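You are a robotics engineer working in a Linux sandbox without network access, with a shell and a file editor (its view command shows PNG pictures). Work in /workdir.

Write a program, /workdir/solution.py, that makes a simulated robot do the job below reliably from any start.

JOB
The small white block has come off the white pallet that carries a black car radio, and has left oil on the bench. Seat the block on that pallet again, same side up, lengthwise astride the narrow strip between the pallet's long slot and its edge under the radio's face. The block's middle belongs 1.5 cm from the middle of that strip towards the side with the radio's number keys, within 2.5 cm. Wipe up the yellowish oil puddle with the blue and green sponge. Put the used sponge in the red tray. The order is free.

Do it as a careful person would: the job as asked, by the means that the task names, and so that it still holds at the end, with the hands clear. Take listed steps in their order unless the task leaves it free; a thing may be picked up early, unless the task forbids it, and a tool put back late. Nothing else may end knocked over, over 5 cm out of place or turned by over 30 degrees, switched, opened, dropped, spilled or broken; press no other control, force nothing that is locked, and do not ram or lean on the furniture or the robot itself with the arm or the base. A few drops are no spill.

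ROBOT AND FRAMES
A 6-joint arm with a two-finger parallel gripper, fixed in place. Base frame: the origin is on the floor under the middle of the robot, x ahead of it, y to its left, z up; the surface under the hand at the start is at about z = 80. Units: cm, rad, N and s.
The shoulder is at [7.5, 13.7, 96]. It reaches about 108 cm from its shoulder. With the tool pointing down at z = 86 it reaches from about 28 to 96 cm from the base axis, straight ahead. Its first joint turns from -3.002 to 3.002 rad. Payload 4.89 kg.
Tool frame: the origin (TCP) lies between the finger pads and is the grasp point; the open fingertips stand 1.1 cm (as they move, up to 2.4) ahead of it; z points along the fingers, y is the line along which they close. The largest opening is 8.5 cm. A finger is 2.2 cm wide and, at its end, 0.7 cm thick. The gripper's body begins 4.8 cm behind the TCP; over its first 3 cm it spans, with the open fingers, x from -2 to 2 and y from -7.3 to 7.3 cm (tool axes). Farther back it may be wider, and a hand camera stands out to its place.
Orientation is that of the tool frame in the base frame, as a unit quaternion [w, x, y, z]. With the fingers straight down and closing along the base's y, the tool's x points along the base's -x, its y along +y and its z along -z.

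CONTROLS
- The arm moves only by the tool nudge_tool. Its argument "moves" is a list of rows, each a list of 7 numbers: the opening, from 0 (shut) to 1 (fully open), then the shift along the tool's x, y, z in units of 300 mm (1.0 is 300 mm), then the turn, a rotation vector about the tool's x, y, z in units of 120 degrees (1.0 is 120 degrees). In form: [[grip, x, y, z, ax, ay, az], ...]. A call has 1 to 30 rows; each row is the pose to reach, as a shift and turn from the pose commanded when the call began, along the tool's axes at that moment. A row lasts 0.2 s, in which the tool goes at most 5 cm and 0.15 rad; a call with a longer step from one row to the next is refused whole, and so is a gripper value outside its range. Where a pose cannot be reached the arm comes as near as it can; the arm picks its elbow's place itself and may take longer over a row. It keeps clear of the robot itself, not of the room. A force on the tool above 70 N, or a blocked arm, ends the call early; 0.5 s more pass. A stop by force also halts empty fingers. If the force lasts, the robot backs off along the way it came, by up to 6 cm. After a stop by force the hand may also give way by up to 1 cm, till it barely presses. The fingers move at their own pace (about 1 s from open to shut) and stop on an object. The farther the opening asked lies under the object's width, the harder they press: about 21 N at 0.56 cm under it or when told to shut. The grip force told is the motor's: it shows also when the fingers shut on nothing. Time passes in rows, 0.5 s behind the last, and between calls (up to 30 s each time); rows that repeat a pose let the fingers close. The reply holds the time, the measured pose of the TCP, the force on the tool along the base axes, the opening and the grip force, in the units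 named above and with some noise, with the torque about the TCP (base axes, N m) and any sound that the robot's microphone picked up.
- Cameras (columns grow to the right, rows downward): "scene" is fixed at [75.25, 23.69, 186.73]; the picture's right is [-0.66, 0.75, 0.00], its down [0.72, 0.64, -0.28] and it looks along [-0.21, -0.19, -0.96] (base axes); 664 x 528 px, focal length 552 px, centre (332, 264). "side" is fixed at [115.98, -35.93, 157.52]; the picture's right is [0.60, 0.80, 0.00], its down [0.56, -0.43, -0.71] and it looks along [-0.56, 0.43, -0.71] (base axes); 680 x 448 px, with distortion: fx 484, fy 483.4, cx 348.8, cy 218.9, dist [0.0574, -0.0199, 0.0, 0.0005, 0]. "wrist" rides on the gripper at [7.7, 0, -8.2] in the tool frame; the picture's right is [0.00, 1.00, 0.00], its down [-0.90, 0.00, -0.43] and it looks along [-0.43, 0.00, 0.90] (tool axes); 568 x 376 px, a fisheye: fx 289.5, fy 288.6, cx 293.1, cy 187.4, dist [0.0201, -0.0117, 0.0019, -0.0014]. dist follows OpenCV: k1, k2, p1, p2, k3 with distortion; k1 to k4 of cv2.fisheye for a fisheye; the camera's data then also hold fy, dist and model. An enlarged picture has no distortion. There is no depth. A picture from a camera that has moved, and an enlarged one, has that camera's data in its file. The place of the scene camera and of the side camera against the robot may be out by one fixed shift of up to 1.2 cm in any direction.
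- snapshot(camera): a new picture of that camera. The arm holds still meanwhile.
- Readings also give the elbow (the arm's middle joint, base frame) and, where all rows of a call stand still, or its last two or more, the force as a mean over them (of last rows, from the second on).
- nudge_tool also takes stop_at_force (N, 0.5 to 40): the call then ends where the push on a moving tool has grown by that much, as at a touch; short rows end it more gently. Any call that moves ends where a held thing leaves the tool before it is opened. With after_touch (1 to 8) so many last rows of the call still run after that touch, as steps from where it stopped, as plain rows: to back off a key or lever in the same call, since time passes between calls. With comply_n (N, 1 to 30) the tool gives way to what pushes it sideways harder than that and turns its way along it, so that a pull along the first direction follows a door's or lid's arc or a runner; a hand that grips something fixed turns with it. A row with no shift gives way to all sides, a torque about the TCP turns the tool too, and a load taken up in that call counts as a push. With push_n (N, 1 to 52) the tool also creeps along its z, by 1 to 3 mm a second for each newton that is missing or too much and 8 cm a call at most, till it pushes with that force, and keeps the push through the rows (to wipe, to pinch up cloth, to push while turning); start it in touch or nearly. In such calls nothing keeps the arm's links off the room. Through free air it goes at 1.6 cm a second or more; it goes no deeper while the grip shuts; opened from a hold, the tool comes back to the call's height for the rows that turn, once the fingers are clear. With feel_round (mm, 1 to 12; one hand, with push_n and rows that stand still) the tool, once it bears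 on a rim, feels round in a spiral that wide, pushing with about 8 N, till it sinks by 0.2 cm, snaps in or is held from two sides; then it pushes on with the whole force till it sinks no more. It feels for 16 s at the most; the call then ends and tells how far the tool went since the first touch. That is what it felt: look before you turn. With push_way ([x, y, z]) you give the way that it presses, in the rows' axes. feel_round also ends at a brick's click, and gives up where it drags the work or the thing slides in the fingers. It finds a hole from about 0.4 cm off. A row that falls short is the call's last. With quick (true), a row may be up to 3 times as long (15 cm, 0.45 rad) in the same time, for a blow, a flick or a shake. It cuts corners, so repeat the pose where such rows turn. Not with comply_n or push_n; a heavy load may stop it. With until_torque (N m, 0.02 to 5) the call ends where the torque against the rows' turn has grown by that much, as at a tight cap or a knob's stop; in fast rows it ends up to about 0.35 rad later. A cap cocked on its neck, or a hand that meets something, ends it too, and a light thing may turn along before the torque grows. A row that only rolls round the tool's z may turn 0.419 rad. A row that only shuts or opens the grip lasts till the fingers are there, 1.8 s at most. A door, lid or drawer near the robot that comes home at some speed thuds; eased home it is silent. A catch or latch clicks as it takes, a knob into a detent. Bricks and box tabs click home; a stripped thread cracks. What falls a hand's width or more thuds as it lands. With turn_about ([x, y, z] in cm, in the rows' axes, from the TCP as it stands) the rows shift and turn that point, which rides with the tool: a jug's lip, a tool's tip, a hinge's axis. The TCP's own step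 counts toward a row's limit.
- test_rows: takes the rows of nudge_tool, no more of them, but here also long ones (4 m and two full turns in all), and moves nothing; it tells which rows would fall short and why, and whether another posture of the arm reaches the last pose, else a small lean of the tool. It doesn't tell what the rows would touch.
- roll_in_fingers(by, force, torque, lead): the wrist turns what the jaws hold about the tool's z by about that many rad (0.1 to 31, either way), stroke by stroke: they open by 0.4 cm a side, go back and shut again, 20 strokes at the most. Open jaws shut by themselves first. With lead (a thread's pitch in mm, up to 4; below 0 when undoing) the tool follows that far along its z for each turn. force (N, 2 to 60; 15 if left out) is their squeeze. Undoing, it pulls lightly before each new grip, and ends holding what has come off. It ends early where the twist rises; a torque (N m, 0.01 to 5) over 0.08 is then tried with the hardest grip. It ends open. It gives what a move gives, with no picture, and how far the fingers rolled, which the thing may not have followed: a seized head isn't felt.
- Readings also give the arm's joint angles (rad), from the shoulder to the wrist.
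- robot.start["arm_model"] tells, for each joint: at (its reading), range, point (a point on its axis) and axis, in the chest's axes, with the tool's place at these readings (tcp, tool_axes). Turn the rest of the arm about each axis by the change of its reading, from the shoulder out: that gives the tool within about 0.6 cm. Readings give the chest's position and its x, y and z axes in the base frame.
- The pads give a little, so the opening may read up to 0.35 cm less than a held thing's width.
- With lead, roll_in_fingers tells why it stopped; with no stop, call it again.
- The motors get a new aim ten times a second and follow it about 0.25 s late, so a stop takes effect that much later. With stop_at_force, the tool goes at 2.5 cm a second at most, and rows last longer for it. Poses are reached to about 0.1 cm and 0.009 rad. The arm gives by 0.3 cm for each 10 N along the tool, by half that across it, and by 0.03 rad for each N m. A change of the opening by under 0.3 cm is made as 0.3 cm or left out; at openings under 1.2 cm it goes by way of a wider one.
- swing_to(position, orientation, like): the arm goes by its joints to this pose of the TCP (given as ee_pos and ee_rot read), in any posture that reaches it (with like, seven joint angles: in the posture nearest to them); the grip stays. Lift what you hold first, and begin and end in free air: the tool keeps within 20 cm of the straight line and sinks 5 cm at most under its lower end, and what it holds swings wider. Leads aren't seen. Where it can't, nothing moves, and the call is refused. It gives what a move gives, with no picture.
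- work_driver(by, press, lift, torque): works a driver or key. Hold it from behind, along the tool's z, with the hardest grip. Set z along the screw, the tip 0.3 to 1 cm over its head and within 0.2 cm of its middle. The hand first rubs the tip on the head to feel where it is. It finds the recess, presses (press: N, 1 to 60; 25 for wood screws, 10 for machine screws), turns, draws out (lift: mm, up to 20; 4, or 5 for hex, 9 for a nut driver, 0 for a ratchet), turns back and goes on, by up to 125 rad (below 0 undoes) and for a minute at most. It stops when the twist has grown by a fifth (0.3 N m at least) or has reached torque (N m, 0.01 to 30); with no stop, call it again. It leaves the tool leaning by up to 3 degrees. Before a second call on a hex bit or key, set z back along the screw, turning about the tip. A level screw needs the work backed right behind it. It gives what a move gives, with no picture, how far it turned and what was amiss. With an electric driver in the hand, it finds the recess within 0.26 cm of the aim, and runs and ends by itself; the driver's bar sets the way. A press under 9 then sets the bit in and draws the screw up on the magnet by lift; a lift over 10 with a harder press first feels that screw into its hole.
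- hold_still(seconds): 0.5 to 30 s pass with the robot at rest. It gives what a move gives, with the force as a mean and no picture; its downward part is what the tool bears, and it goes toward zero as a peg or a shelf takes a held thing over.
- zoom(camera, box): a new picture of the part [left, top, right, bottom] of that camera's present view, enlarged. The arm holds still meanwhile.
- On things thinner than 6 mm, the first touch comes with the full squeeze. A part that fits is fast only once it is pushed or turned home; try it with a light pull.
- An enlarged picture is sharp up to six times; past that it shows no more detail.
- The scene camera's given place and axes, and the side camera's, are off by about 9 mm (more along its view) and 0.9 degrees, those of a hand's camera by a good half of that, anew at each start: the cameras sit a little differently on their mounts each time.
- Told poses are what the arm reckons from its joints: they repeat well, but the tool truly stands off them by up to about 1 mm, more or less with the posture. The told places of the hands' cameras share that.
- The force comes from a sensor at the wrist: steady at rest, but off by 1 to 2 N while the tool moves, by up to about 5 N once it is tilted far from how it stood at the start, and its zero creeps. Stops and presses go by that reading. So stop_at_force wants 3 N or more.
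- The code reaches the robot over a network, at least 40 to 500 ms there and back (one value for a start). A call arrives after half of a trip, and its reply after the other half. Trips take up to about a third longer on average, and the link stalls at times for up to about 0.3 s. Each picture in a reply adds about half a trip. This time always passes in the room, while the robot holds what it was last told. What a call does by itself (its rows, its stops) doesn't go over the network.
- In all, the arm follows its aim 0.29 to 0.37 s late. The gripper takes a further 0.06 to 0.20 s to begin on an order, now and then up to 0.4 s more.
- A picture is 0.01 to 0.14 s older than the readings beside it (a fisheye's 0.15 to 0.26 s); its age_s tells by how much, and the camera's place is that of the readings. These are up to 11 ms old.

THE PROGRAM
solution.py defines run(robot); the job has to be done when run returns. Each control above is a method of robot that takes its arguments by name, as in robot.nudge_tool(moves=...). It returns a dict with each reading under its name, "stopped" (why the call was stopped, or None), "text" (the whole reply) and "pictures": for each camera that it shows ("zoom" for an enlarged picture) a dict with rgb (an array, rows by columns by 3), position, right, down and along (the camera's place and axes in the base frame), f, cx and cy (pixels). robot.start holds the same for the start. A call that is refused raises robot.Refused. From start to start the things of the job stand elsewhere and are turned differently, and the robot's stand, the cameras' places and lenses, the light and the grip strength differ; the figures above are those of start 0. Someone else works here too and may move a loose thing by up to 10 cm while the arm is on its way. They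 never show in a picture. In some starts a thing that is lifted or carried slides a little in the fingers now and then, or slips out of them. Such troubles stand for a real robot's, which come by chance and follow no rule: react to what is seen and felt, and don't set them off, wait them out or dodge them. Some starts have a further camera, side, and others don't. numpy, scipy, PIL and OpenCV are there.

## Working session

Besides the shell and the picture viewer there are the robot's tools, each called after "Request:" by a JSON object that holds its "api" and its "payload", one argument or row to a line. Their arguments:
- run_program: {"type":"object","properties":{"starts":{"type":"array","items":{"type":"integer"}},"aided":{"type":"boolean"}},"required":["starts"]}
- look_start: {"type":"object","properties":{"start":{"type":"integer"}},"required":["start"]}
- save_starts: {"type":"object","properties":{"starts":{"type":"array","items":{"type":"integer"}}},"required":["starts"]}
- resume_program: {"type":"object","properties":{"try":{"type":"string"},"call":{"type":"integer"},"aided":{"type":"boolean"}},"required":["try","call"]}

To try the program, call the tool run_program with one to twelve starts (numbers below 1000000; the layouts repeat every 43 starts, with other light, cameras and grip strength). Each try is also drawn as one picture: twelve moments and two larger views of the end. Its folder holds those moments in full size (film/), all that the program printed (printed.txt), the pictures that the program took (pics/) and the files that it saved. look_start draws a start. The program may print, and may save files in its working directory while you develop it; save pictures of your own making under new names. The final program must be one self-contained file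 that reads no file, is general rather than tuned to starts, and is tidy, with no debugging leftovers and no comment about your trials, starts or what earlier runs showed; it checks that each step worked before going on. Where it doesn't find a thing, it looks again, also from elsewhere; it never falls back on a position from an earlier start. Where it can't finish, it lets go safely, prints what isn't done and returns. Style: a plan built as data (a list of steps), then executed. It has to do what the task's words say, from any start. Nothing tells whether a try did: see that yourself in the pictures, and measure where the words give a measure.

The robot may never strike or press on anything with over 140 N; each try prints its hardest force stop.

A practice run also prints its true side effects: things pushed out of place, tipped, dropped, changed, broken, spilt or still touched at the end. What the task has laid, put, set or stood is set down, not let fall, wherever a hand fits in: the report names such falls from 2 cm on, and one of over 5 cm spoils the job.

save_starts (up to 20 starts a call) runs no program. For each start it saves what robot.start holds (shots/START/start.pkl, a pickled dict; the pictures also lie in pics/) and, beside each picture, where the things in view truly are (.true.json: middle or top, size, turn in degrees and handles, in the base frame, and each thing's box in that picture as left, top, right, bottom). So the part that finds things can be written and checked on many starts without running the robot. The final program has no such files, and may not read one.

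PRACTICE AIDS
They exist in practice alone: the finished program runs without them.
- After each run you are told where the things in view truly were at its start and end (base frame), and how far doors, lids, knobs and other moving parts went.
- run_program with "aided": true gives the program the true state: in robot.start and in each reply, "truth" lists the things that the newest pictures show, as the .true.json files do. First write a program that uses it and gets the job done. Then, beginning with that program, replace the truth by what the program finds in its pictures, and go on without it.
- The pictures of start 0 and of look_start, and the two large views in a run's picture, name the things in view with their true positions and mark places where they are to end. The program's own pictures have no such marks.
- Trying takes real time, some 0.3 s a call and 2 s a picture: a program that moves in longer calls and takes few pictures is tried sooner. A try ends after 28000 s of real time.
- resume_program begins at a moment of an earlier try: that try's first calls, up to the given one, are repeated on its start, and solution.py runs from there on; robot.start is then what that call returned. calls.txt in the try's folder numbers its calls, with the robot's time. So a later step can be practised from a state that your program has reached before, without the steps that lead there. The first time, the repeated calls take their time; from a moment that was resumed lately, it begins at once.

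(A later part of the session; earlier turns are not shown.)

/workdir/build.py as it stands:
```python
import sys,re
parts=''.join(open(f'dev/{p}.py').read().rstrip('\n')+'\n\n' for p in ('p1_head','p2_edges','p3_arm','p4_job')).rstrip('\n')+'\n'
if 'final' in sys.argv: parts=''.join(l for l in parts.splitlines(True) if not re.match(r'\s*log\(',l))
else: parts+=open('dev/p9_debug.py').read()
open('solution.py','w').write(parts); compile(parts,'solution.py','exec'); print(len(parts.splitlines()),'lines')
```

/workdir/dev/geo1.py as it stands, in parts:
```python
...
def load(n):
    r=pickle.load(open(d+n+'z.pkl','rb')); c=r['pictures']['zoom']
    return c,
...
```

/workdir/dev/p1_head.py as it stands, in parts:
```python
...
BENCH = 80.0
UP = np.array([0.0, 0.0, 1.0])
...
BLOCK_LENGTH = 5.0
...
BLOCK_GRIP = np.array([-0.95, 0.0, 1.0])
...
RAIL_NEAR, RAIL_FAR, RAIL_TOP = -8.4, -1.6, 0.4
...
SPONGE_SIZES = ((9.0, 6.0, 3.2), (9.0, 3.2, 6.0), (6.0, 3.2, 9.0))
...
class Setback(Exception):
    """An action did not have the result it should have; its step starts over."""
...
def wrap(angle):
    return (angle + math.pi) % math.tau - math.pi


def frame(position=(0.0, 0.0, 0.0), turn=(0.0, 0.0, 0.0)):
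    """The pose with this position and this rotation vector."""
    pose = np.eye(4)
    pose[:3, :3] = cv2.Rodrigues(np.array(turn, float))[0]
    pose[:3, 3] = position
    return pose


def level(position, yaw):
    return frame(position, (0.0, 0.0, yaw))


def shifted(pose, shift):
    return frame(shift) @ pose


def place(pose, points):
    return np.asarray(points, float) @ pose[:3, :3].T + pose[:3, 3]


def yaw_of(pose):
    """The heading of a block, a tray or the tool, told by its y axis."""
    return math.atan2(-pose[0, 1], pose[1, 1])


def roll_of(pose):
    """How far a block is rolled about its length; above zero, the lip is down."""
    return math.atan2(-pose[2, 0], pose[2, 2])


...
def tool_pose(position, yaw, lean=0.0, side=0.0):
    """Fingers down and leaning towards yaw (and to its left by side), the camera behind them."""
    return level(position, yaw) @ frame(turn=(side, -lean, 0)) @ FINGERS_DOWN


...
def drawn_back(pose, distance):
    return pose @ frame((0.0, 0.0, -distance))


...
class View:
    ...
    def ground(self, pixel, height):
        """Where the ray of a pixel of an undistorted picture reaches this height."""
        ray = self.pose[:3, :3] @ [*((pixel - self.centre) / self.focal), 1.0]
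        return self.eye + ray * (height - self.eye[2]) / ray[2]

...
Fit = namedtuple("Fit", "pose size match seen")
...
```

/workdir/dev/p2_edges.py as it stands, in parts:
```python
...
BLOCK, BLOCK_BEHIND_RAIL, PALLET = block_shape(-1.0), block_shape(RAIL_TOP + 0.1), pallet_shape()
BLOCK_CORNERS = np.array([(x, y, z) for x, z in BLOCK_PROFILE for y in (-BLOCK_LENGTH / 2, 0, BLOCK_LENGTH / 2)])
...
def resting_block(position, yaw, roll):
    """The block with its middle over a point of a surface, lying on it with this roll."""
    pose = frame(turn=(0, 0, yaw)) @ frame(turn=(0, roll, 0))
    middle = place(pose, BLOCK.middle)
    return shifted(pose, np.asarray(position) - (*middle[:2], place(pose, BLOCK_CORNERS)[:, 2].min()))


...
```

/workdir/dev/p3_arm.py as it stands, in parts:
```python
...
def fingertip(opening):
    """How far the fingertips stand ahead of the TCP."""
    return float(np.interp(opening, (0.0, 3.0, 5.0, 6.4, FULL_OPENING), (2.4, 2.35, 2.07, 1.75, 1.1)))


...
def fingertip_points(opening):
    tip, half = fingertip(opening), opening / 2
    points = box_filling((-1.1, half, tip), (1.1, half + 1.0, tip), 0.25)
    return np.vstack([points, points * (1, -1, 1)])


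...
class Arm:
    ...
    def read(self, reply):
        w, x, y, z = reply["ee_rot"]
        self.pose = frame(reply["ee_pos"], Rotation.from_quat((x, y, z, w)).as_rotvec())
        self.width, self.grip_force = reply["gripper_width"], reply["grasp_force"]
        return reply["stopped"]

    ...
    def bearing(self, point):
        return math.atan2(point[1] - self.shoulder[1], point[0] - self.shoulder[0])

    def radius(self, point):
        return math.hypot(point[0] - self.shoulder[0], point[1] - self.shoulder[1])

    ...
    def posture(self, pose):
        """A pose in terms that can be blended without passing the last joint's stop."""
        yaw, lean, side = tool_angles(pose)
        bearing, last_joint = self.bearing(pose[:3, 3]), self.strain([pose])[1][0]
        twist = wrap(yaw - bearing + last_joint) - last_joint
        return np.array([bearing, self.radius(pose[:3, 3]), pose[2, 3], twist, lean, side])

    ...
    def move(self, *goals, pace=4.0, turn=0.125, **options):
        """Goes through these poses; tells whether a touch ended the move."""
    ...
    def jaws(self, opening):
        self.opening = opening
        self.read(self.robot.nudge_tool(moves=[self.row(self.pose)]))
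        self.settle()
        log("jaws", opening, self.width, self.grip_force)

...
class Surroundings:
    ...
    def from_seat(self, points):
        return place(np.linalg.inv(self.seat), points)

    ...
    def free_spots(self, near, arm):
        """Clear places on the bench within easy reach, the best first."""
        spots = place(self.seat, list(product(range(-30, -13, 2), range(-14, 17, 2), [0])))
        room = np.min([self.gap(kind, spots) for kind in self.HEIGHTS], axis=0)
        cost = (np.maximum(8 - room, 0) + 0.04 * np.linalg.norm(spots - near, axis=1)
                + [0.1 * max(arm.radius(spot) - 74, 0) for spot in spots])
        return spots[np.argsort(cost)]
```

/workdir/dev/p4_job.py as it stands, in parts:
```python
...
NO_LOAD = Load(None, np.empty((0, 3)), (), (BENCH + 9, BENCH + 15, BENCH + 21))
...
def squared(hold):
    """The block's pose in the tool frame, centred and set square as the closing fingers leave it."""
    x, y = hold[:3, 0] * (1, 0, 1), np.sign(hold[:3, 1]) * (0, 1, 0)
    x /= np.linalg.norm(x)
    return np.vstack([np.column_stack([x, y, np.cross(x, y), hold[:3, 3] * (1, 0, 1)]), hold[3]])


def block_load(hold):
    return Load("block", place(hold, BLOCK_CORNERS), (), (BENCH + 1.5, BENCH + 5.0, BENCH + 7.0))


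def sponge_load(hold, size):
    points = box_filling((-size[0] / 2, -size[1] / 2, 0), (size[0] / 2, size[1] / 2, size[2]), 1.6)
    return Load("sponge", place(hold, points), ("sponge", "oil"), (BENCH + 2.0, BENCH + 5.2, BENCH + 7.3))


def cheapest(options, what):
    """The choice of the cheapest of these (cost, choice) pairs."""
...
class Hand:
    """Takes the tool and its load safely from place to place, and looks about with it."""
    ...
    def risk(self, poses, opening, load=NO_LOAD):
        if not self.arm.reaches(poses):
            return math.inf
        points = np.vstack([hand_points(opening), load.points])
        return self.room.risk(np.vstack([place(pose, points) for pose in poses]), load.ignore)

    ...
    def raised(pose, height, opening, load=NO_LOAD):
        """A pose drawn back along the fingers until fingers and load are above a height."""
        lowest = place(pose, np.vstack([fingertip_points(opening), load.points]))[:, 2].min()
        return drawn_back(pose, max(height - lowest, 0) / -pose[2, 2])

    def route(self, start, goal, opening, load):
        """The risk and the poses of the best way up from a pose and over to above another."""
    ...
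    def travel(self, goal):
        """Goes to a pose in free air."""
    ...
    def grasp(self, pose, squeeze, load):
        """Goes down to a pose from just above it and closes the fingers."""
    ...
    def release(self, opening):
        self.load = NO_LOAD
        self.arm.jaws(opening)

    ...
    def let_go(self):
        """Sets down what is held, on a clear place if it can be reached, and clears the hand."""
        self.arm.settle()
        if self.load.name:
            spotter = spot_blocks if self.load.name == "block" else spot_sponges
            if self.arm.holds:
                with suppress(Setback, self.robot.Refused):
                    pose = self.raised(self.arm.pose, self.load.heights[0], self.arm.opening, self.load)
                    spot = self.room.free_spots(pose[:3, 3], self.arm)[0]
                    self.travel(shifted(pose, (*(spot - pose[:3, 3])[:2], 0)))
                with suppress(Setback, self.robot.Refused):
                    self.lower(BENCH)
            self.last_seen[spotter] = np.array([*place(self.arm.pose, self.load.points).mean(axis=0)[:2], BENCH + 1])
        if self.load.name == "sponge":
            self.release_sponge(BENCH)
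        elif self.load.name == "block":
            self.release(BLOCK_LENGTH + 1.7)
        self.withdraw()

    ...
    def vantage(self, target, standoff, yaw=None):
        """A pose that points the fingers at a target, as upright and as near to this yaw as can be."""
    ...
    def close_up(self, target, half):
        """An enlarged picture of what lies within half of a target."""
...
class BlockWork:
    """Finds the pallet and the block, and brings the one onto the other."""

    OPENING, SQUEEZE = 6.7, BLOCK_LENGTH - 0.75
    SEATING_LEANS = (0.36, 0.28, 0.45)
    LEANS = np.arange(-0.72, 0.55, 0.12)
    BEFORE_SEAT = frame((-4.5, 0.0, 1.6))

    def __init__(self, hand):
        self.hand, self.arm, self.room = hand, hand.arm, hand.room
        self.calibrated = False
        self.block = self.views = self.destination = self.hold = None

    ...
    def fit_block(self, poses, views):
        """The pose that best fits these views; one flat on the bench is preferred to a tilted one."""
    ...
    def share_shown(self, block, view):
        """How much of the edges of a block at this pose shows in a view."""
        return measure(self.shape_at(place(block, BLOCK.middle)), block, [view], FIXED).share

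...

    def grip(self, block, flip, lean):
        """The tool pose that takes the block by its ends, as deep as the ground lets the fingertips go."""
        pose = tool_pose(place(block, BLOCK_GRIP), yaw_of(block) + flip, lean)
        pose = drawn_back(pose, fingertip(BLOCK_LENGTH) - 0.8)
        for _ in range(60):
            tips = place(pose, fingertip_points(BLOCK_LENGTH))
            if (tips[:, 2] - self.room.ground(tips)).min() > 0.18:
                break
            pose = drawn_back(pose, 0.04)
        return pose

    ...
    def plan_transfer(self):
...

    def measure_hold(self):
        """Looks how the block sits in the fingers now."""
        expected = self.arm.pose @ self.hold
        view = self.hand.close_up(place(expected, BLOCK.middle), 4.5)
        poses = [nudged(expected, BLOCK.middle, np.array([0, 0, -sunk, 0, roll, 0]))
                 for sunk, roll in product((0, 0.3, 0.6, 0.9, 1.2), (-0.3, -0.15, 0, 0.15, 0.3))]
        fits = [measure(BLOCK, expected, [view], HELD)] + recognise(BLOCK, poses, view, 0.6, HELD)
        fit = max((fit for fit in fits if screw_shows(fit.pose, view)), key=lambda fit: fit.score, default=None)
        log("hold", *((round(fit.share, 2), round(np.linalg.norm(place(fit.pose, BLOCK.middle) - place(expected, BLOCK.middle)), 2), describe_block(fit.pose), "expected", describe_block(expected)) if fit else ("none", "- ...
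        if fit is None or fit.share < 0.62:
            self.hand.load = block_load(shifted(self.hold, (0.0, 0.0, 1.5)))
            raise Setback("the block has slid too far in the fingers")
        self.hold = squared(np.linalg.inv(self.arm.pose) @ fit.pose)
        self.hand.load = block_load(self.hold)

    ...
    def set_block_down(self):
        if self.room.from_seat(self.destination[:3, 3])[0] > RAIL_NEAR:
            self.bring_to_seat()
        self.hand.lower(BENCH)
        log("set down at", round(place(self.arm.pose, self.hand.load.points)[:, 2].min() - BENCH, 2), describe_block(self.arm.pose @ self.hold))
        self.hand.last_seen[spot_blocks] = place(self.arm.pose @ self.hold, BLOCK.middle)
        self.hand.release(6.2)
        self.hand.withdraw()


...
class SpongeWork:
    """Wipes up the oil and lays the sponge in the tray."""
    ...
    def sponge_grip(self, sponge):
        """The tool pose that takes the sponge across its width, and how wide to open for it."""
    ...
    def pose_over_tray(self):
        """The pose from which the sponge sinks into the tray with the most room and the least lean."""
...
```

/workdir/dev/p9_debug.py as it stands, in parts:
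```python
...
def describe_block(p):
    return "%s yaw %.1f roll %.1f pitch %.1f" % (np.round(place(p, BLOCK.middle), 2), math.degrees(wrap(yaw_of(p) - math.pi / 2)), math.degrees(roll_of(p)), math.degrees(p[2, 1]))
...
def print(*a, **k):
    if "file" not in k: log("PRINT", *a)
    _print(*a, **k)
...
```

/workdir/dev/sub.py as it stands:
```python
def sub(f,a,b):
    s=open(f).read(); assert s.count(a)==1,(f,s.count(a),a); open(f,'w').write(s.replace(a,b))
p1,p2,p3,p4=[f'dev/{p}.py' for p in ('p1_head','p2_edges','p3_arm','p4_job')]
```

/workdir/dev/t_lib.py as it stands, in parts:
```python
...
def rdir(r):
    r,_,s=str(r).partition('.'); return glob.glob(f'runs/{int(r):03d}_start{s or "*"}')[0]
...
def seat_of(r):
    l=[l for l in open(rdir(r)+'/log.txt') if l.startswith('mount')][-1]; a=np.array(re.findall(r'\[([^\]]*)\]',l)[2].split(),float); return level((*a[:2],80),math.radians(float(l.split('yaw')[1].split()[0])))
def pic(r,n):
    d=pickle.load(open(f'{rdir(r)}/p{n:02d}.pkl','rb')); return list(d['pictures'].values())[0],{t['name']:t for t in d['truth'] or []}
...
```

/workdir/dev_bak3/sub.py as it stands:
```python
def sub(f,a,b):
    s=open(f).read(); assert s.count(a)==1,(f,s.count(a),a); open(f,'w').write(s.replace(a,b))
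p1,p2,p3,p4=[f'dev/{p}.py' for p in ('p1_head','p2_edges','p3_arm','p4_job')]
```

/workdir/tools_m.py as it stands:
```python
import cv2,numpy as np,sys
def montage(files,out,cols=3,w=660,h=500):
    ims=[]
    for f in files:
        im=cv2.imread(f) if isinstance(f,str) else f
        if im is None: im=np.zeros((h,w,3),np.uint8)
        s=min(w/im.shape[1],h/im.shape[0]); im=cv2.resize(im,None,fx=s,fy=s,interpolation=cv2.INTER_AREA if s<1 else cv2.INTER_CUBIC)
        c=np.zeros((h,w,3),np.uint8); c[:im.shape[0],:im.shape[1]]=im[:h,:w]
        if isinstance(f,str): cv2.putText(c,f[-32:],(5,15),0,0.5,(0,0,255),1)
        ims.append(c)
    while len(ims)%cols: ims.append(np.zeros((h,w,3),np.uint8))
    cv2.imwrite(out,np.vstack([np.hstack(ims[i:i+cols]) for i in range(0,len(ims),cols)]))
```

```bash
cd /workdir && python3 build.py && cat > dev/t_reach.py <<'E'
exec(open('/workdir/dev/t_lib.py').read())
from multiprocessing import Pool
log=lambda *a:None
class Fake: 
    Refused=ValueError
    start=pickle.load(open('shots/1/start.pkl','rb'))
hand=Hand(Fake()); hand.room.seat=level((97.95,16.7,80),math.pi/4); bw=BlockWork(hand)
def plan(pos,yaw,roll=0):
    bw.block=resting_block((*pos[:2],80),yaw,roll)
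    try: return bw.plan_transfer()
    except NoWay: return None
def cell(a):
    x,y,roll=a; s=''
    for yaw in np.arange(0,math.tau,math.tau/24):
        pos=place(hand.room.seat,(x,y,0))
        if hand.room.from_seat(place(resting_block(pos,yaw,roll),BLOCK_CORNERS))[:,0].max()>RAIL_NEAR: s+=' '; continue
        p=plan(pos,yaw,roll)
        s+='X' if p is None else 'c' if abs(math.sin(p[0]))>.5 else '.' if hand.room.from_seat(p[-1][:3,3])[0]>-8 else 'o'
    return f'{x:6.1f} {y:4d} r={hand.arm.radius(pos):5.1f} |{s}|'
if __name__=='__main__':
    print('start 26:',plan((98,2.7),math.radians(84)) is not None, hand.room.from_seat((98,2.7,80)), hand.arm.span)
    roll=float(sys.argv[1]) if len(sys.argv)>1 else 0
    with Pool(os.cpu_count()) as P:
        for l in P.map(cell,[(x,y,roll) for x in (-10,-11.3,-14,-18) for y in (-22,-18,-14,-10,-5,0,8)]): print(l)
E
nproc; time python3 dev/t_reach.py
```

```text
1601 lines
2
start 26: False [-9.8641396  -9.93485028  0.        ] 80.7040104677546
 -10.0  -22 r=100.6 |   o           X        |
 -10.0  -18 r= 97.7 |   .           o        |
 -10.0  -14 r= 94.8 |   .           o        |
 -10.0  -10 r= 92.0 |   .           o        |
 -10.0   -5 r= 88.6 |   .           o        |
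 -10.0    0 r= 85.4 |   .           o        |
 -10.0    8 r= 80.7 |   .           o        |
 -11.3  -22 r= 99.8 |...oXXXXXooooooXXXXXX...|
 -11.3  -18 r= 96.8 |....oXXXoooooooooXXX....|
 -11.3  -14 r= 93.9 |.....XXXoooooooooXXX....|
 -11.3  -10 r= 91.0 |......XoooooooooooX.....|
 -11.3   -5 r= 87.6 |.......ooooooooooo......|
 -11.3    0 r= 84.4 |........oooooooooo......|
 -11.3    8 r= 79.6 |...........ooooooo......|
 -14.0  -22 r= 98.0 |....XXXXooooooooXXXXX...|
 -14.0  -18 r= 95.0 |.....XXXoooooooooXXX....|
 -14.0  -14 r= 92.0 |......XoooooooooooX.....|
 -14.0  -10 r= 89.1 |......ooooooooooooo.....|
 -14.0   -5 r= 85.6 |........oooooooooo......|
 -14.0    0 r= 82.3 |.........ooooooo........|
 -14.0    8 r= 77.4 |............o...........|
 -18.0  -22 r= 95.5 |....oXXooooooooooXXX....|
 -18.0  -18 r= 92.4 |.....XXooooooooooXX.....|
 -18.0  -14 r= 89.3 |......oooooooooooo......|
 -18.0  -10 r= 86.3 |.......ooooooooooo......|
 -18.0   -5 r= 82.8 |.........ooooooo........|
 -18.0    0 r= 79.3 |..........ooooo.........|
 -18.0    8 r= 74.2 |...........oo...........|
real	0m6.105s
user	0m11.447s
sys	0m0.125s
```

```bash
cd /workdir && python3 - <<'E'
exec(open('dev/sub.py').read())
s=open(p4).read()
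a=s.index('    def grip(self, block, flip, lean):'); b=s.index('    def measure_hold(self):')
new='''    def grip(self, block, turn, lean):
        """The tool pose that takes the block as deep as the ground lets the fingertips go, and the width held."""
        pose = tool_pose(place(block, BLOCK_GRIP), yaw_of(block) + turn, lean)
        across = place(np.linalg.inv(pose) @ block, BLOCK_CORNERS)[:, 1]
        width = np.ptp(across)
        pose = pose @ frame((0.0, across.min() + width / 2, 0.8 - fingertip(width)))
        points = np.vstack([fingertip_points(width), fingertip_points(width + self.SPARE)])
        for _ in range(60):
            tips = place(pose, points)
            if (tips[:, 2] - self.room.ground(tips)).min() > 0.18:
                break
            pose = drawn_back(pose, 0.04)
        return pose, width

    def handling_risk(self, pose, width):
        return self.hand.risk([pose, drawn_back(pose, 4.5), drawn_back(pose, 9.5)], width + self.SPARE)

    def transfers(self):
        """Ways to move the block, as (cost, the tool's turn against it, lean, where it then is).

        It goes straight to the seat where the grip for that can be had. Otherwise it goes to a
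        clear place, where it is stood up as far as the wrist can roll it, and faced to the seat.
        Where its ends are out of reach, it is taken there by its sides.
        """
        roll, facing = roll_of(self.block), yaw_of(self.room.seat)
        if abs(roll) < 0.35:
            for rank, lean in enumerate(self.SEATING_LEANS):
                yield 0.2 * rank, 0.0, lean - roll, self.room.seat @ self.BEFORE_SEAT
        wanted = 0.0 if abs(roll) < 2.3 else -math.pi / 2
        amiss = abs(wrap(roll - wanted))
        spot = self.room.free_spots(self.block[:3, 3], self.arm)[0]
        for turn, taken, left in product(self.BY_ENDS, self.LEANS, self.LEANS):
            rolled = roll + (taken - left) * math.cos(turn)
            if abs(wrap(rolled - wanted)) < amiss + 0.07:
                cost = 1.5 + 3 * abs(wrap(rolled - wanted)) + 0.3 * (abs(taken) + abs(left))
                yield cost, turn, taken, resting_block(spot, facing, rolled)
        for turn, lean in product(self.BY_SIDES, self.LEANS):
            yield 2.5 + 3 * amiss + 0.6 * abs(lean), turn, lean, resting_block(spot, facing, roll)

    def plan_transfer(self):
        options = [(math.inf, None)]
        for cost, turn, lean, destination in sorted(self.transfers(), key=lambda transfer: transfer[0]):
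            least = min(option[0] for option in options)
            if cost >= least:
                break
            grip, width = self.grip(self.block, turn, lean)
            hold = np.linalg.inv(grip) @ self.block
            goal = destination @ np.linalg.inv(hold)
            cost += self.handling_risk(grip, width) + self.handling_risk(goal, width)
            cost += 0.1 * abs(self.arm.posture(goal) - self.arm.posture(grip))[3]
            if cost < least:
                cost += self.hand.route(grip, goal, width, block_load(hold))[0]
                options.append((cost, (turn, lean, destination)))
        return cheapest(options, "take the block")

    def take_block(self):
        turn, lean, self.destination = self.plan_transfer()
        log("transfer", round(turn, 2), round(lean, 2), describe_block(self.destination))
        grip, width = self.grip(self.block, turn, lean)
        self.hand.travel(drawn_back(grip, 4.5))
        self.arm.jaws(width + self.SPARE)
        view = self.hand.close_up(place(self.block, BLOCK.middle), 4.5)
        block = self.fit_block([self.block], self.views + [view])
        log("hover", round(self.share_shown(block, view), 2), describe_block(block))
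        if self.share_shown(block, view) < 0.65:
            raise Setback("the block is no longer where it was")
        grip, width = self.grip(block, turn, lean + wrap(roll_of(self.block) - roll_of(block)) * math.cos(turn))
        self.arm.move(drawn_back(grip, 2.5), pace=1.0)
        self.hand.grasp(grip, width - self.SQUEEZE, block_load(np.linalg.inv(grip) @ block))
        hold = np.linalg.inv(self.arm.pose) @ block
        self.hold = squared(hold) if turn in self.BY_ENDS else hold
        if abs(self.arm.width - width) > 0.45:
            raise Setback("the fingers hold the block askew")

    def carry_block(self):
        goal = self.destination @ np.linalg.inv(self.hold)
        self.hand.travel(self.hand.raised(goal, BENCH + 1.5, self.arm.width, self.hand.load))

'''
open(p4,'w').write(s[:a]+new+s[b:])
sub(p4,"    OPENING, SQUEEZE = 6.7, BLOCK_LENGTH - 0.75\n","    SPARE, SQUEEZE = 1.7, 0.75\n    BY_ENDS, BY_SIDES = (0.0, math.pi), (math.pi / 2, -math.pi / 2)\n")
sub(p4,"        self.hand.release(6.2)\n","        self.hand.release(self.arm.width + 1.2)\n")
sub(p4,"            self.release(BLOCK_LENGTH + 1.7)\n","            self.release(self.arm.opening + 2.5)\n")
E
grep -n 'OPENING\b' dev/p4_job.py | grep -v FULL_; python3 build.py; python3 dev/t_reach.py; python3 dev/t_reach.py 0.785 | grep X;  python3 dev/t_reach.py -1.571 | grep X
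```

```text
1611 lines
start 26: True [-9.8641396  -9.93485028  0.        ] 80.7040104677546
 -10.0  -22 r=100.6 |   o           X        |
 -10.0  -18 r= 97.7 |   .           o        |
 -10.0  -14 r= 94.8 |   .           o        |
 -10.0  -10 r= 92.0 |   .           o        |
 -10.0   -5 r= 88.6 |   .           o        |
 -10.0    0 r= 85.4 |   .           o        |
 -10.0    8 r= 80.7 |   .           o        |
 -11.3  -22 r= 99.8 |...occcccooooooXccccc...|
 -11.3  -18 r= 96.8 |....occcoooooooooccc....|
 -11.3  -14 r= 93.9 |.....cccoooooooooccc....|
 -11.3  -10 r= 91.0 |......coooooooooooc.....|
 -11.3   -5 r= 87.6 |.......ooooooooooo......|
 -11.3    0 r= 84.4 |........oooooooooo......|
 -11.3    8 r= 79.6 |...........ooooooo......|
 -14.0  -22 r= 98.0 |....ccccooooooooccccc...|
 -14.0  -18 r= 95.0 |.....cccoooooooooccc....|
 -14.0  -14 r= 92.0 |......coooooooooooc.....|
 -14.0  -10 r= 89.1 |......ooooooooooooo.....|
 -14.0   -5 r= 85.6 |........oooooooooo......|
 -14.0    0 r= 82.3 |.........ooooooo........|
 -14.0    8 r= 77.4 |............o...........|
 -18.0  -22 r= 95.5 |....occooooooooooccc....|
 -18.0  -18 r= 92.4 |.....ccoooooooooocc.....|
 -18.0  -14 r= 89.3 |......oooooooooooo......|
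 -18.0  -10 r= 86.3 |.......ooooooooooo......|
 -18.0   -5 r= 82.8 |.........ooooooo........|
 -18.0    0 r= 79.3 |..........ooooo.........|
 -18.0    8 r= 74.2 |...........oo...........|
 -10.0  -22 r=100.6 |  ooc         oXc       |
```

```bash
cd /workdir && cat > dev/t_range.py <<'E'
exec(open('/workdir/dev/t_lib.py').read())
rows={'B':[],'S':[],'T':[],'P':[]}
for s in range(43,63):
    r=f'{16 if s<53 else 17}.{s}'; seat=seat_of(r); inv=np.linalg.inv(seat)
    _,T=pic(r,1)
    for k,n in (('B','small white edge block'),('S','sponge'),('T','reject tray')):
        if n in T: rows[k].append(place(inv,T[n]['centre'])[:2])
    l=[l for l in open(rdir(r)+'/log.txt') if l.startswith('puddles')][0]
    rows['P'].append(place(inv,np.array(re.findall(r'array\(\[([^\]]*)\]',l)[0].split(','),float))[:2])
new=[((90.7,16.8,45),(76.1,-8.3),(42.3,10.5),(78.6,-35.2)),((90.7,16.8,45),(81.9,-5.9),(60.4,11.6),(68.2,-25)),((57.3,71,90),(62.5,37.4),(30,57.4),(89.8,30.6)),((52.3,71,90),(52.5,60.2),(27.4,45.3),(67.7,27)),((94.3,13.3,45),(84,-3.1),(66.1,22.6),(74.9,-29.7)),((94.3,20.3,45),(87.8,8.3),(46.6,18.6),(72.2,-25.2)),((97.8,16.8,45),(98,2.7),(75.4,20.3),(85.8,-33.7)),((90.7,23.9,45),(76.3,-.3),(45.7,1.1),(76.2,-22.7)),((94.2,20.3,45),(87.8,10.5),(76.7,14.7),(86,-25.6)),((94.3,13.2,45),(87.2,-9.1),(46.6,6),(77.4,-27.7)),((87.2,20.3,45),(69.7,-2.5),(72.4,15.3),(68.3,-21.8)),((94.2,20.3,45),(85.6,7.8),(50.8,3.8),(83.2,-22.7))]
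for se,b,s,t in new:
    inv=np.linalg.inv(level((*se[:2],80),math.radians(se[2])))
    for k,p in zip('BST',(b,s,t)): rows[k].append(place(inv,(*p,80))[:2])
for k,v in rows.items(): print(k,len(v),np.round(np.min(v,0),1),np.round(np.max(v,0),1))
E
python3 dev/t_range.py
```

```text
B 32 [-33.6 -10.7] [-9.8 -0.2]
S 32 [-47.9   6.9] [-11.2  35.3]
T 32 [-47.8 -41.5] [-36.1 -12.1]
P 20 [-39.2   3.9] [-39.1   4.6]
```

```bash
cd /workdir && cat > dev/t_reach2.py <<'E'
exec(open('/workdir/dev/t_lib.py').read())
from multiprocessing import Pool
costs=[]
def log(*a):
    if a[0]=='choose': costs.append(a[2])
class Fake: 
    Refused=ValueError
    start=pickle.load(open('shots/1/start.pkl','rb'))
hand=Hand(Fake()); sw=SpongeWork(hand); home=hand.arm.pose
def stand(d,l,yaw): hand.room.seat=level((0,0,80),yaw)@frame((d,-l,0))
STANDS=[(81,57.3,math.pi/4),(71,47.3,0),(71,57.3,0),(71,57.3,math.pi/2),(76,47.3,math.pi/4)]
def sponge(a):
    st,x,y=a; stand(*st); s=''; sw.tray=None; hand.load=NO_LOAD
    for yaw in np.arange(0,math.pi,math.pi/6):
        pos=place(hand.room.seat,(x,y,0))
        try:
            hand.arm.pose=hand.vantage(pos+UP,22.)
            g,o=sw.sponge_grip(Fit(level(pos,yaw),SPONGE_SIZES[0],1,1))
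            c=hand.route(hand.arm.pose,drawn_back(g,8),8.5,NO_LOAD)[0]
            s+='.' if costs[-1]+c<.9 else 'r' if c<math.inf else 'R'
        except NoWay: s+='X'
    return s
def tray(a):
    st,x,y=a; stand(*st); s=''
    pud=place(hand.room.seat,(-39.2,4.2,3.1)); g=tool_pose(pud,hand.arm.bearing(pud))
    sw.hold=np.linalg.inv(g)@level((*pud[:2],80),yaw_of(g)); hand.load=sponge_load(sw.hold,SPONGE_SIZES[0]); hand.arm.opening=4.5
    for yaw in np.arange(0,math.pi,math.pi/4):
        sw.tray=level(place(hand.room.seat,(x,y,0)),yaw); hand.arm.pose=shifted(g,2*UP)
        try:
            hand.vantage(sw.tray[:3,3]+UP,22.)
            p=sw.pose_over_tray(); k=costs[-1]; c=hand.route(hand.arm.pose,p,4.5,hand.load)[0]
            s+='R' if c==math.inf else '.' if k<0 else str(min(int(k*10),9))
        except NoWay: s+='X'
    return s
if __name__=='__main__':
  with Pool(2) as P:
    for st in STANDS:
        print('stand',st)
        for x in (-11,-16,-30,-52):
            print(' sponge',x,*P.map(sponge,[(st,x,y) for y in (-3,5,15,25,35,44)]))
    for st in STANDS[:1]+STANDS[2:4]:
        print('stand',st)
        for x in (-34,-42,-50):
            print(' tray',x,*P.map(tray,[(st,x,y) for y in (-46,-42,-36,-12)]))
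E
time python3 dev/t_reach2.py
```

```text
stand (81, 57.3, 0.7853981633974483)
 sponge -11 ...... ...... ...... ...... ...... ......
 sponge -16 ...... ...... ...... ...... ...... ......
 sponge -30 ...... ...... ...... ...... ...... ......
 sponge -52 ...... ...... ...... ...... ...... ......
stand (71, 47.3, 0)
 sponge -11 ...... ...... ...... ...... ...... ......
 sponge -16 ...... ...... ...... ...... ...... ......
 sponge -30 ...... ...... ...... ...... ...... ......
 sponge -52 ...... ...... ...... .X.... XXXXXX XXXXXX
stand (71, 57.3, 0)
 sponge -11 ...... ...... ...... ...... ...... ......
 sponge -16 ...... ...... ...... ...... ...... ......
 sponge -30 ...... ...... ...... ...... ...... ......
 sponge -52 ...... ...... ...... ...... .X.... XXXXXX
stand (71, 57.3, 1.5707963267948966)
 sponge -11 ...... ...... ...... ...... ...... ......
 sponge -16 ...... ...... ...... ...... ...... ......
 sponge -30 ...... ...... ...... ...... ...... ......
 sponge -52 ...... ...... ...... ...... ....rr XXrrXX
stand (76, 47.3, 0.7853981633974483)
 sponge -11 ...... ...... ...... ...... ...... ......
 sponge -16 ...... ...... ...... ...... ...... ......
 sponge -30 ...... ...... ...... ...... ...... ......
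 sponge -52 ...... ...... ...... ...... ..rXXX XrXXXX
stand (81, 57.3, 0.7853981633974483)
 tray -34 XXXX 8338 1002 ....
 tray -42 8788 5114 .... ....
 tray -50 5136 1002 .... ....
stand (71, 57.3, 0)
 tray -34 XXXX 2377 0011 ....
 tray -42 X986 1365 .... ....
 tray -50 1575 0222 .... ....
stand (71, 57.3, 1.5707963267948966)
 tray -34 8833 3311 .... ....
 tray -42 4512 00.. .... ....
 tray -50 2201 .... .... ....
real	0m39.910s
user	1m15.796s
sys	0m0.133s
```

Request:
{"api": "run_program", "payload": {
  "starts": [26,69,112,23,28],
  "aided": true
}}

```text
start 26: the program ran to its end; ended at 425 s after 252 calls; force stops 0; side effects: none; picture: runs/022_start26/film.png
truly, at the start (base frame, cm): small white edge block middle [98.0, 2.7, 80.9], turned -6.0 degrees; pallet front edge top [97.8, 16.8, 80.0], turned -45.0 degrees; sponge middle [75.4, 20.3, 81.7]; reject tray middle [85.8, -33.7, 82.7], turned 119.0 degrees
truly, at the end (base frame, cm): small white edge block middle [98.1, 16.7, 80.9], turned -45.0 degrees; pallet front edge top [97.8, 16.8, 80.0], turned -45.0 degrees; sponge middle [85.7, -33.7, 82.0]; reject tray middle [85.8, -33.7, 82.7], turned 119.0 degrees; screwdriver bit middle [99.0, -18.7, 83.1], turned to -0.0 degrees (shut 0.0, open 360.0); screwdriver chuck middle [100.8, -20.5, 83.1], slid to -0.0 (shut 0.0, open 0.3); pan head screw middle [104.2, -10.0, 80.7], turned -23.0 degrees; steel screw dish middle [103.9, -11.3, 80.9], turned -45.0 degrees; radio number one key middle [106.4, 15.7, 92.1], slid to -0.0 (shut 0.0, open 0.1); radio eject key middle [107.7, 14.9, 93.6], slid to -0.0 (shut 0.0, open 0.1); radio upper right soft key middle [104.7, 16.8, 90.2], slid to -0.0 (shut 0.0, open 0.1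); radio number four key middle [106.3, 15.6, 90.8], slid to -0.0 (shut 0.0, open 0.1); radio number two key middle [107.5, 14.7, 92.1], slid to -0.0 (shut 0.0, open 0.1); radio upper left soft key middle [96.0, 25.5, 90.2], slid to -0.0 (shut 0.0, open 0.1); radio power key middle [94.0, 28.5, 93.6], slid to -0.0 (shut 0.0, open 0.1); radio number five key middle [107.4, 14.6, 90.8], slid to -0.0 (shut 0.0, open 0.1)
truly, parts that move: radio power key slides from 0 (shut) to 1 (open) mm: -0 at the start, -0 to -0 on the way, -0 at the end; radio am key slides from 0 (shut) to 1 (open) mm: -0 at the start, -0 to -0 on the way, -0 at the end; radio upper left soft key slides from 0 (shut) to 1 (open) mm: -0 at the start, -0 to -0 on the way, -0 at the end; radio number one key slides from 0 (shut) to 1 (open) mm: -0 at the start, -0 to -0 on the way, -0 at the end; radio eject key slides from 0 (shut) to 1 (open) mm: -0 at the start, -0 to -0 on the way, -0 at the end; radio fm key slides from 0 (shut) to 1 (open) mm: -0 at the start, -0 to -0 on the way, -0 at the end; radio disc key slides from 0 (shut) to 1 (open) mm: -0 at the start, -0 to -0 on the way, -0 at the end; radio upper right soft key slides from 0 (shut) to 1 (open) mm: -0 at the start, -0 to -0 on the way, -0 at the end
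setback: the thing slipped out of the fingers
setback: the thing slipped out of the fingers
done: the pallet is found and measured
done: the block is seated on the pallet
done: the oil is wiped up
done: the sponge is laid in the red tray
done: the block is in its seat at the end
done: the hand is clear of the work

start 69: the program ran to its end; ended at 242 s after 129 calls; force stops 0; side effects: none; picture: runs/022_start69/film.png
truly, at the start (base frame, cm): small white edge block middle [98.0, 2.7, 80.9], turned -6.0 degrees; pallet front edge top [97.8, 16.8, 80.0], turned -45.0 degrees; sponge middle [75.4, 20.2, 81.7]; reject tray middle [85.8, -33.7, 82.7], turned 119.0 degrees; scan button middle [54.0, 28.8, 82.6], slid to -0.0 (shut 0.0, open 0.2); yellow code scanner middle [54.8, 27.9, 81.3], turned -45.0 degrees
truly, at the end (base frame, cm): small white edge block middle [98.0, 16.7, 80.9], turned -45.0 degrees; pallet front edge top [97.8, 16.8, 80.0], turned -45.0 degrees; sponge middle [85.8, -33.7, 82.0]; reject tray middle [85.8, -33.7, 82.7], turned 119.0 degrees; screwdriver bit middle [99.0, -18.8, 83.1], turned to -0.0 degrees (shut 0.0, open 360.0); screwdriver chuck middle [100.8, -20.6, 83.1], slid to -0.0 (shut 0.0, open 0.3); radio number one key middle [106.4, 15.7, 92.1], slid to -0.0 (shut 0.0, open 0.1); radio eject key middle [107.7, 14.9, 93.6], slid to -0.0 (shut 0.0, open 0.1); steel screw dish middle [103.9, -11.3, 80.9], turned -45.0 degrees; radio upper right soft key middle [104.7, 16.8, 90.2], slid to -0.0 (shut 0.0, open 0.1); radio number four key middle [106.3, 15.5, 90.8], slid to -0.0 (shut 0.0, open 0.1); radio number two key middle [107.5, 14.7, 92.1], slid to -0.0 (shut 0.0, open 0.1); radio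 upper left soft key middle [96.0, 25.5, 90.2], slid to -0.0 (shut 0.0, open 0.1); radio power key middle [94.0, 28.5, 93.6], slid to -0.0 (shut 0.0, open 0.1); radio am key middle [94.5, 27.6, 92.0], slid to -0.0 (shut 0.0, open 0.1); radio number five key middle [107.4, 14.6, 90.8], slid to -0.0 (shut 0.0, open 0.1)
truly, parts that move: scan button slides from 0 (shut) to 2 (open) mm: -0 at the start, -0 to -0 on the way, -0 at the end; radio power key slides from 0 (shut) to 1 (open) mm: -0 at the start, -0 to -0 on the way, -0 at the end; radio am key slides from 0 (shut) to 1 (open) mm: -0 at the start, -0 to -0 on the way, -0 at the end; radio upper left soft key slides from 0 (shut) to 1 (open) mm: -0 at the start, -0 to -0 on the way, -0 at the end; radio fm key slides from 0 (shut) to 1 (open) mm: -0 at the start, -0 to -0 on the way, -0 at the end; radio disc key slides from 0 (shut) to 1 (open) mm: -0 at the start, -0 to -0 on the way, -0 at the end; radio aux key slides from 0 (shut) to 1 (open) mm: -0 at the start, -0 to -0 on the way, -0 at the end; radio lower left soft key slides from 0 (shut) to 1 (open) mm: -0 at the start, -0 to -0 on the way, -0 at the end
done: the pallet is found and measured
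done: the block is seated on the pallet
done: the oil is wiped up
done: the sponge is laid in the red tray
done: the block is in its seat at the end
done: the hand is clear of the work

start 112: the program ran to its end; ended at 246 s after 129 calls; force stops 0; side effects: none; picture: runs/022_start112/film.png
truly, at the start (base frame, cm): small white edge block middle [98.0, 2.7, 80.9], turned -6.0 degrees; pallet front edge top [97.8, 16.8, 80.0], turned -45.0 degrees; sponge middle [75.4, 20.3, 81.7]; reject tray middle [85.8, -33.7, 82.7], turned 119.0 degrees
truly, at the end (base frame, cm): small white edge block middle [98.1, 16.7, 80.9], turned -45.0 degrees; pallet front edge top [97.8, 16.8, 80.0], turned -45.0 degrees; sponge middle [85.9, -33.8, 82.0]; reject tray middle [85.8, -33.7, 82.7], turned 119.0 degrees; screwdriver bit middle [99.0, -18.7, 83.1], turned to -0.0 degrees (shut 0.0, open 360.0); screwdriver chuck middle [100.8, -20.5, 83.1], slid to -0.0 (shut 0.0, open 0.3); radio number one key middle [106.4, 15.7, 92.1], slid to -0.0 (shut 0.0, open 0.1); radio eject key middle [107.7, 14.9, 93.6], slid to -0.0 (shut 0.0, open 0.1); steel screw dish middle [103.9, -11.3, 80.9], turned -45.0 degrees; radio upper right soft key middle [104.7, 16.8, 90.2], slid to -0.0 (shut 0.0, open 0.1); radio number four key middle [106.2, 15.6, 90.8], slid to -0.0 (shut 0.0, open 0.1); radio number two key middle [107.5, 14.7, 92.1], slid to -0.0 (shut 0.0, open 0.1); radio upper left soft key middle [96.0, 25.5, 90.2], slid to -0.0 (shut 0.0, open 0.1); radio power key middle [94.0, 28.5, 93.6], slid to -0.0 (shut 0.0, open 0.1); radio number five key middle [107.4, 14.6, 90.8], slid to -0.0 (shut 0.0, open 0.1); radio number seven key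 middle [106.1, 15.4, 89.5], slid to -0.0 (shut 0.0, open 0.1)
truly, parts that move: radio power key slides from 0 (shut) to 1 (open) mm: -0 at the start, -0 to -0 on the way, -0 at the end; radio am key slides from 0 (shut) to 1 (open) mm: -0 at the start, -0 to -0 on the way, -0 at the end; radio upper left soft key slides from 0 (shut) to 1 (open) mm: -0 at the start, -0 to -0 on the way, -0 at the end; radio fm key slides from 0 (shut) to 1 (open) mm: -0 at the start, -0 to -0 on the way, -0 at the end; radio disc key slides from 0 (shut) to 1 (open) mm: -0 at the start, -0 to -0 on the way, -0 at the end; radio aux key slides from 0 (shut) to 1 (open) mm: -0 at the start, -0 to -0 on the way, -0 at the end; radio lower left soft key slides from 0 (shut) to 1 (open) mm: -0 at the start, -0 to -0 on the way, -0 at the end; radio test key slides from 0 (shut) to 1 (open) mm: -0 at the start, -0 to -0 on the way, -0 at the end
done: the pallet is found and measured
done: the block is seated on the pallet
done: the oil is wiped up
done: the sponge is laid in the red tray
done: the block is in its seat at the end
done: the hand is clear of the work

start 23: the program ran to its end; ended at 244 s after 152 calls; force stops 0; side effects: none; picture: runs/022_start23/film.png
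truly, at the start (base frame, cm): small white edge block middle [52.5, 60.2, 80.9], turned 144.0 degrees; pallet front edge top [52.3, 71.0, 80.0], turned 0.0 degrees; sponge middle [27.4, 45.3, 81.6]; reject tray middle [67.7, 27.0, 82.7], turned 62.0 degrees; scan button middle [12.8, 48.5, 82.6], slid to -0.0 (shut 0.0, open 0.2); yellow code scanner middle [14.0, 48.5, 81.3], turned 0.0 degrees; radio power key middle [41.4, 76.7, 93.6], slid to -0.0 (shut 0.0, open 0.1); radio fm key middle [40.4, 76.5, 92.0], slid to -0.0 (shut 0.0, open 0.1); radio am key middle [42.3, 76.3, 92.0], slid to -0.0 (shut 0.0, open 0.1); radio aux key middle [40.4, 76.3, 90.4], slid to -0.0 (shut 0.0, open 0.1); radio disc key middle [42.3, 76.1, 90.4], slid to -0.0 (shut 0.0, open 0.1); radio mute key middle [40.4, 76.1, 88.8], slid to -0.0 (shut 0.0, open 0.1); radio upper left soft key middle [44.9, 75.9, 90.2], slid to -0.0 (shut 0.0, open 0.1); radio test key middle [42.3, 75.9, 88.8], slid to -0.0 (shut 0.0, open 0.1); radio lower left soft key middle [44.9, 75.6, 88.1], slid to -0.0 (shut 0.0, open 0.1); radio volume knob middle [41.2, 74.9, 85.5], turned to 0.0 degrees (shut 0.0, open 270.0)
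truly, at the end (base frame, cm): small white edge block middle [52.6, 71.1, 80.9], turned 1.0 degrees; pallet front edge top [52.3, 71.0, 80.0], turned 0.0 degrees; sponge middle [67.8, 26.8, 82.0]; reject tray middle [67.7, 27.0, 82.7], turned 62.0 degrees; screwdriver bit middle [78.2, 46.7, 83.1], turned to -0.0 degrees (shut 0.0, open 360.0); screwdriver chuck middle [80.8, 46.7, 83.1], slid to -0.0 (shut 0.0, open 0.3); radio number one key middle [59.2, 76.3, 92.1], slid to -0.0 (shut 0.0, open 0.1); radio eject key middle [60.7, 76.7, 93.6], slid to -0.0 (shut 0.0, open 0.1); radio upper right soft key middle [57.2, 75.9, 90.2], slid to -0.0 (shut 0.0, open 0.1); steel screw dish middle [76.5, 55.5, 80.9], turned 0.0 degrees; radio number four key middle [59.2, 76.1, 90.8], slid to -0.0 (shut 0.0, open 0.1); radio number two key middle [60.7, 76.4, 92.1], slid to -0.0 (shut 0.0, open 0.1); radio upper left soft key middle [44.9, 75.9, 90.2], slid to -0.0 (shut 0.0, open 0.1); radio power key middle [41.4, 76.7, 93.6], slid to -0.0 (shut 0.0, open 0.1); radio am key middle [42.3, 76.3, 92.0], slid to -0.0 (shut 0.0, open 0.1); radio number five key middle [60.7, 76.3, 90.8], slid to -0.0 (shut 0.0, open 0.1)
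truly, parts that move: scan button slides from 0 (shut) to 2 (open) mm: -0 at the start, -0 to -0 on the way, -0 at the end; radio power key slides from 0 (shut) to 1 (open) mm: -0 at the start, -0 to -0 on the way, -0 at the end; radio fm key slides from 0 (shut) to 1 (open) mm: -0 at the start, -0 to -0 on the way, -0 at the end; radio am key slides from 0 (shut) to 1 (open) mm: -0 at the start, -0 to -0 on the way, -0 at the end; radio aux key slides from 0 (shut) to 1 (open) mm: -0 at the start, -0 to -0 on the way, -0 at the end; radio disc key slides from 0 (shut) to 1 (open) mm: -0 at the start, -0 to -0 on the way, -0 at the end; radio mute key slides from 0 (shut) to 1 (open) mm: -0 at the start, -0 to -0 on the way, -0 at the end; radio upper left soft key slides from 0 (shut) to 1 (open) mm: -0 at the start, -0 to -0 on the way, -0 at the end
setback: the thing slipped out of the fingers
done: the pallet is found and measured
done: the block is seated on the pallet
done: the oil is wiped up
done: the sponge is laid in the red tray
done: the block is in its seat at the end
done: the hand is clear of the work

start 28: the program ran to its end; ended at 274 s after 158 calls; force stops 0; side effects: none; picture: runs/022_start28/film.png
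truly, at the start (base frame, cm): small white edge block middle [87.8, 10.5, 80.9], turned 31.0 degrees; pallet front edge top [94.2, 20.3, 80.0], turned -45.0 degrees; sponge middle [76.7, 14.7, 81.6]; reject tray middle [86.0, -25.6, 82.7], turned -176.0 degrees
truly, at the end (base frame, cm): small white edge block middle [94.5, 20.2, 80.9], turned -45.0 degrees; pallet front edge top [94.2, 20.3, 80.0], turned -45.0 degrees; sponge middle [86.3, -25.7, 82.0]; reject tray middle [86.0, -25.6, 82.7], turned -176.0 degrees; screwdriver bit middle [95.4, -15.2, 83.1], turned to -0.0 degrees (shut 0.0, open 360.0); screwdriver chuck middle [97.2, -17.0, 83.1], slid to -0.0 (shut 0.0, open 0.3); radio number one key middle [102.8, 19.2, 92.1], slid to -0.0 (shut 0.0, open 0.1); radio eject key middle [104.2, 18.4, 93.6], slid to -0.0 (shut 0.0, open 0.1); steel screw dish middle [100.4, -7.7, 80.9], turned -45.0 degrees; radio upper right soft key middle [101.1, 20.4, 90.2], slid to -0.0 (shut 0.0, open 0.1); radio number four key middle [102.7, 19.1, 90.8], slid to -0.0 (shut 0.0, open 0.1); radio number two key middle [104.0, 18.3, 92.1], slid to -0.0 (shut 0.0, open 0.1); radio upper left soft key middle [92.4, 29.1, 90.2], slid to -0.0 (shut 0.0, open 0.1); radio power key middle [90.5, 32.1, 93.6], slid to -0.0 (shut 0.0, open 0.1); radio am key middle [91.0, 31.1, 92.0], slid to -0.0 (shut 0.0, open 0.1); radio number five key middle [103.9, 18.1, 90.8], slid to -0.0 (shut 0.0, open 0.1)
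truly, parts that move: radio power key slides from 0 (shut) to 1 (open) mm: -0 at the start, -0 to -0 on the way, -0 at the end; radio am key slides from 0 (shut) to 1 (open) mm: -0 at the start, -0 to -0 on the way, -0 at the end; radio upper left soft key slides from 0 (shut) to 1 (open) mm: -0 at the start, -0 to -0 on the way, -0 at the end; radio fm key slides from 0 (shut) to 1 (open) mm: -0 at the start, -0 to -0 on the way, -0 at the end; radio disc key slides from 0 (shut) to 1 (open) mm: -0 at the start, -0 to -0 on the way, -0 at the end; radio number one key slides from 0 (shut) to 1 (open) mm: -0 at the start, -0 to -0 on the way, -0 at the end; radio eject key slides from 0 (shut) to 1 (open) mm: -0 at the start, -0 to -0 on the way, -0 at the end; radio aux key slides from 0 (shut) to 1 (open) mm: -0 at the start, -0 to -0 on the way, -0 at the end
setback: the thing slipped out of the fingers
setback: the block has slid too far in the fingers
done: the pallet is found and measured
done: the block is seated on the pallet
done: the oil is wiped up
done: the sponge is laid in the red tray
done: the block is in its seat at the end
done: the hand is clear of the work
```

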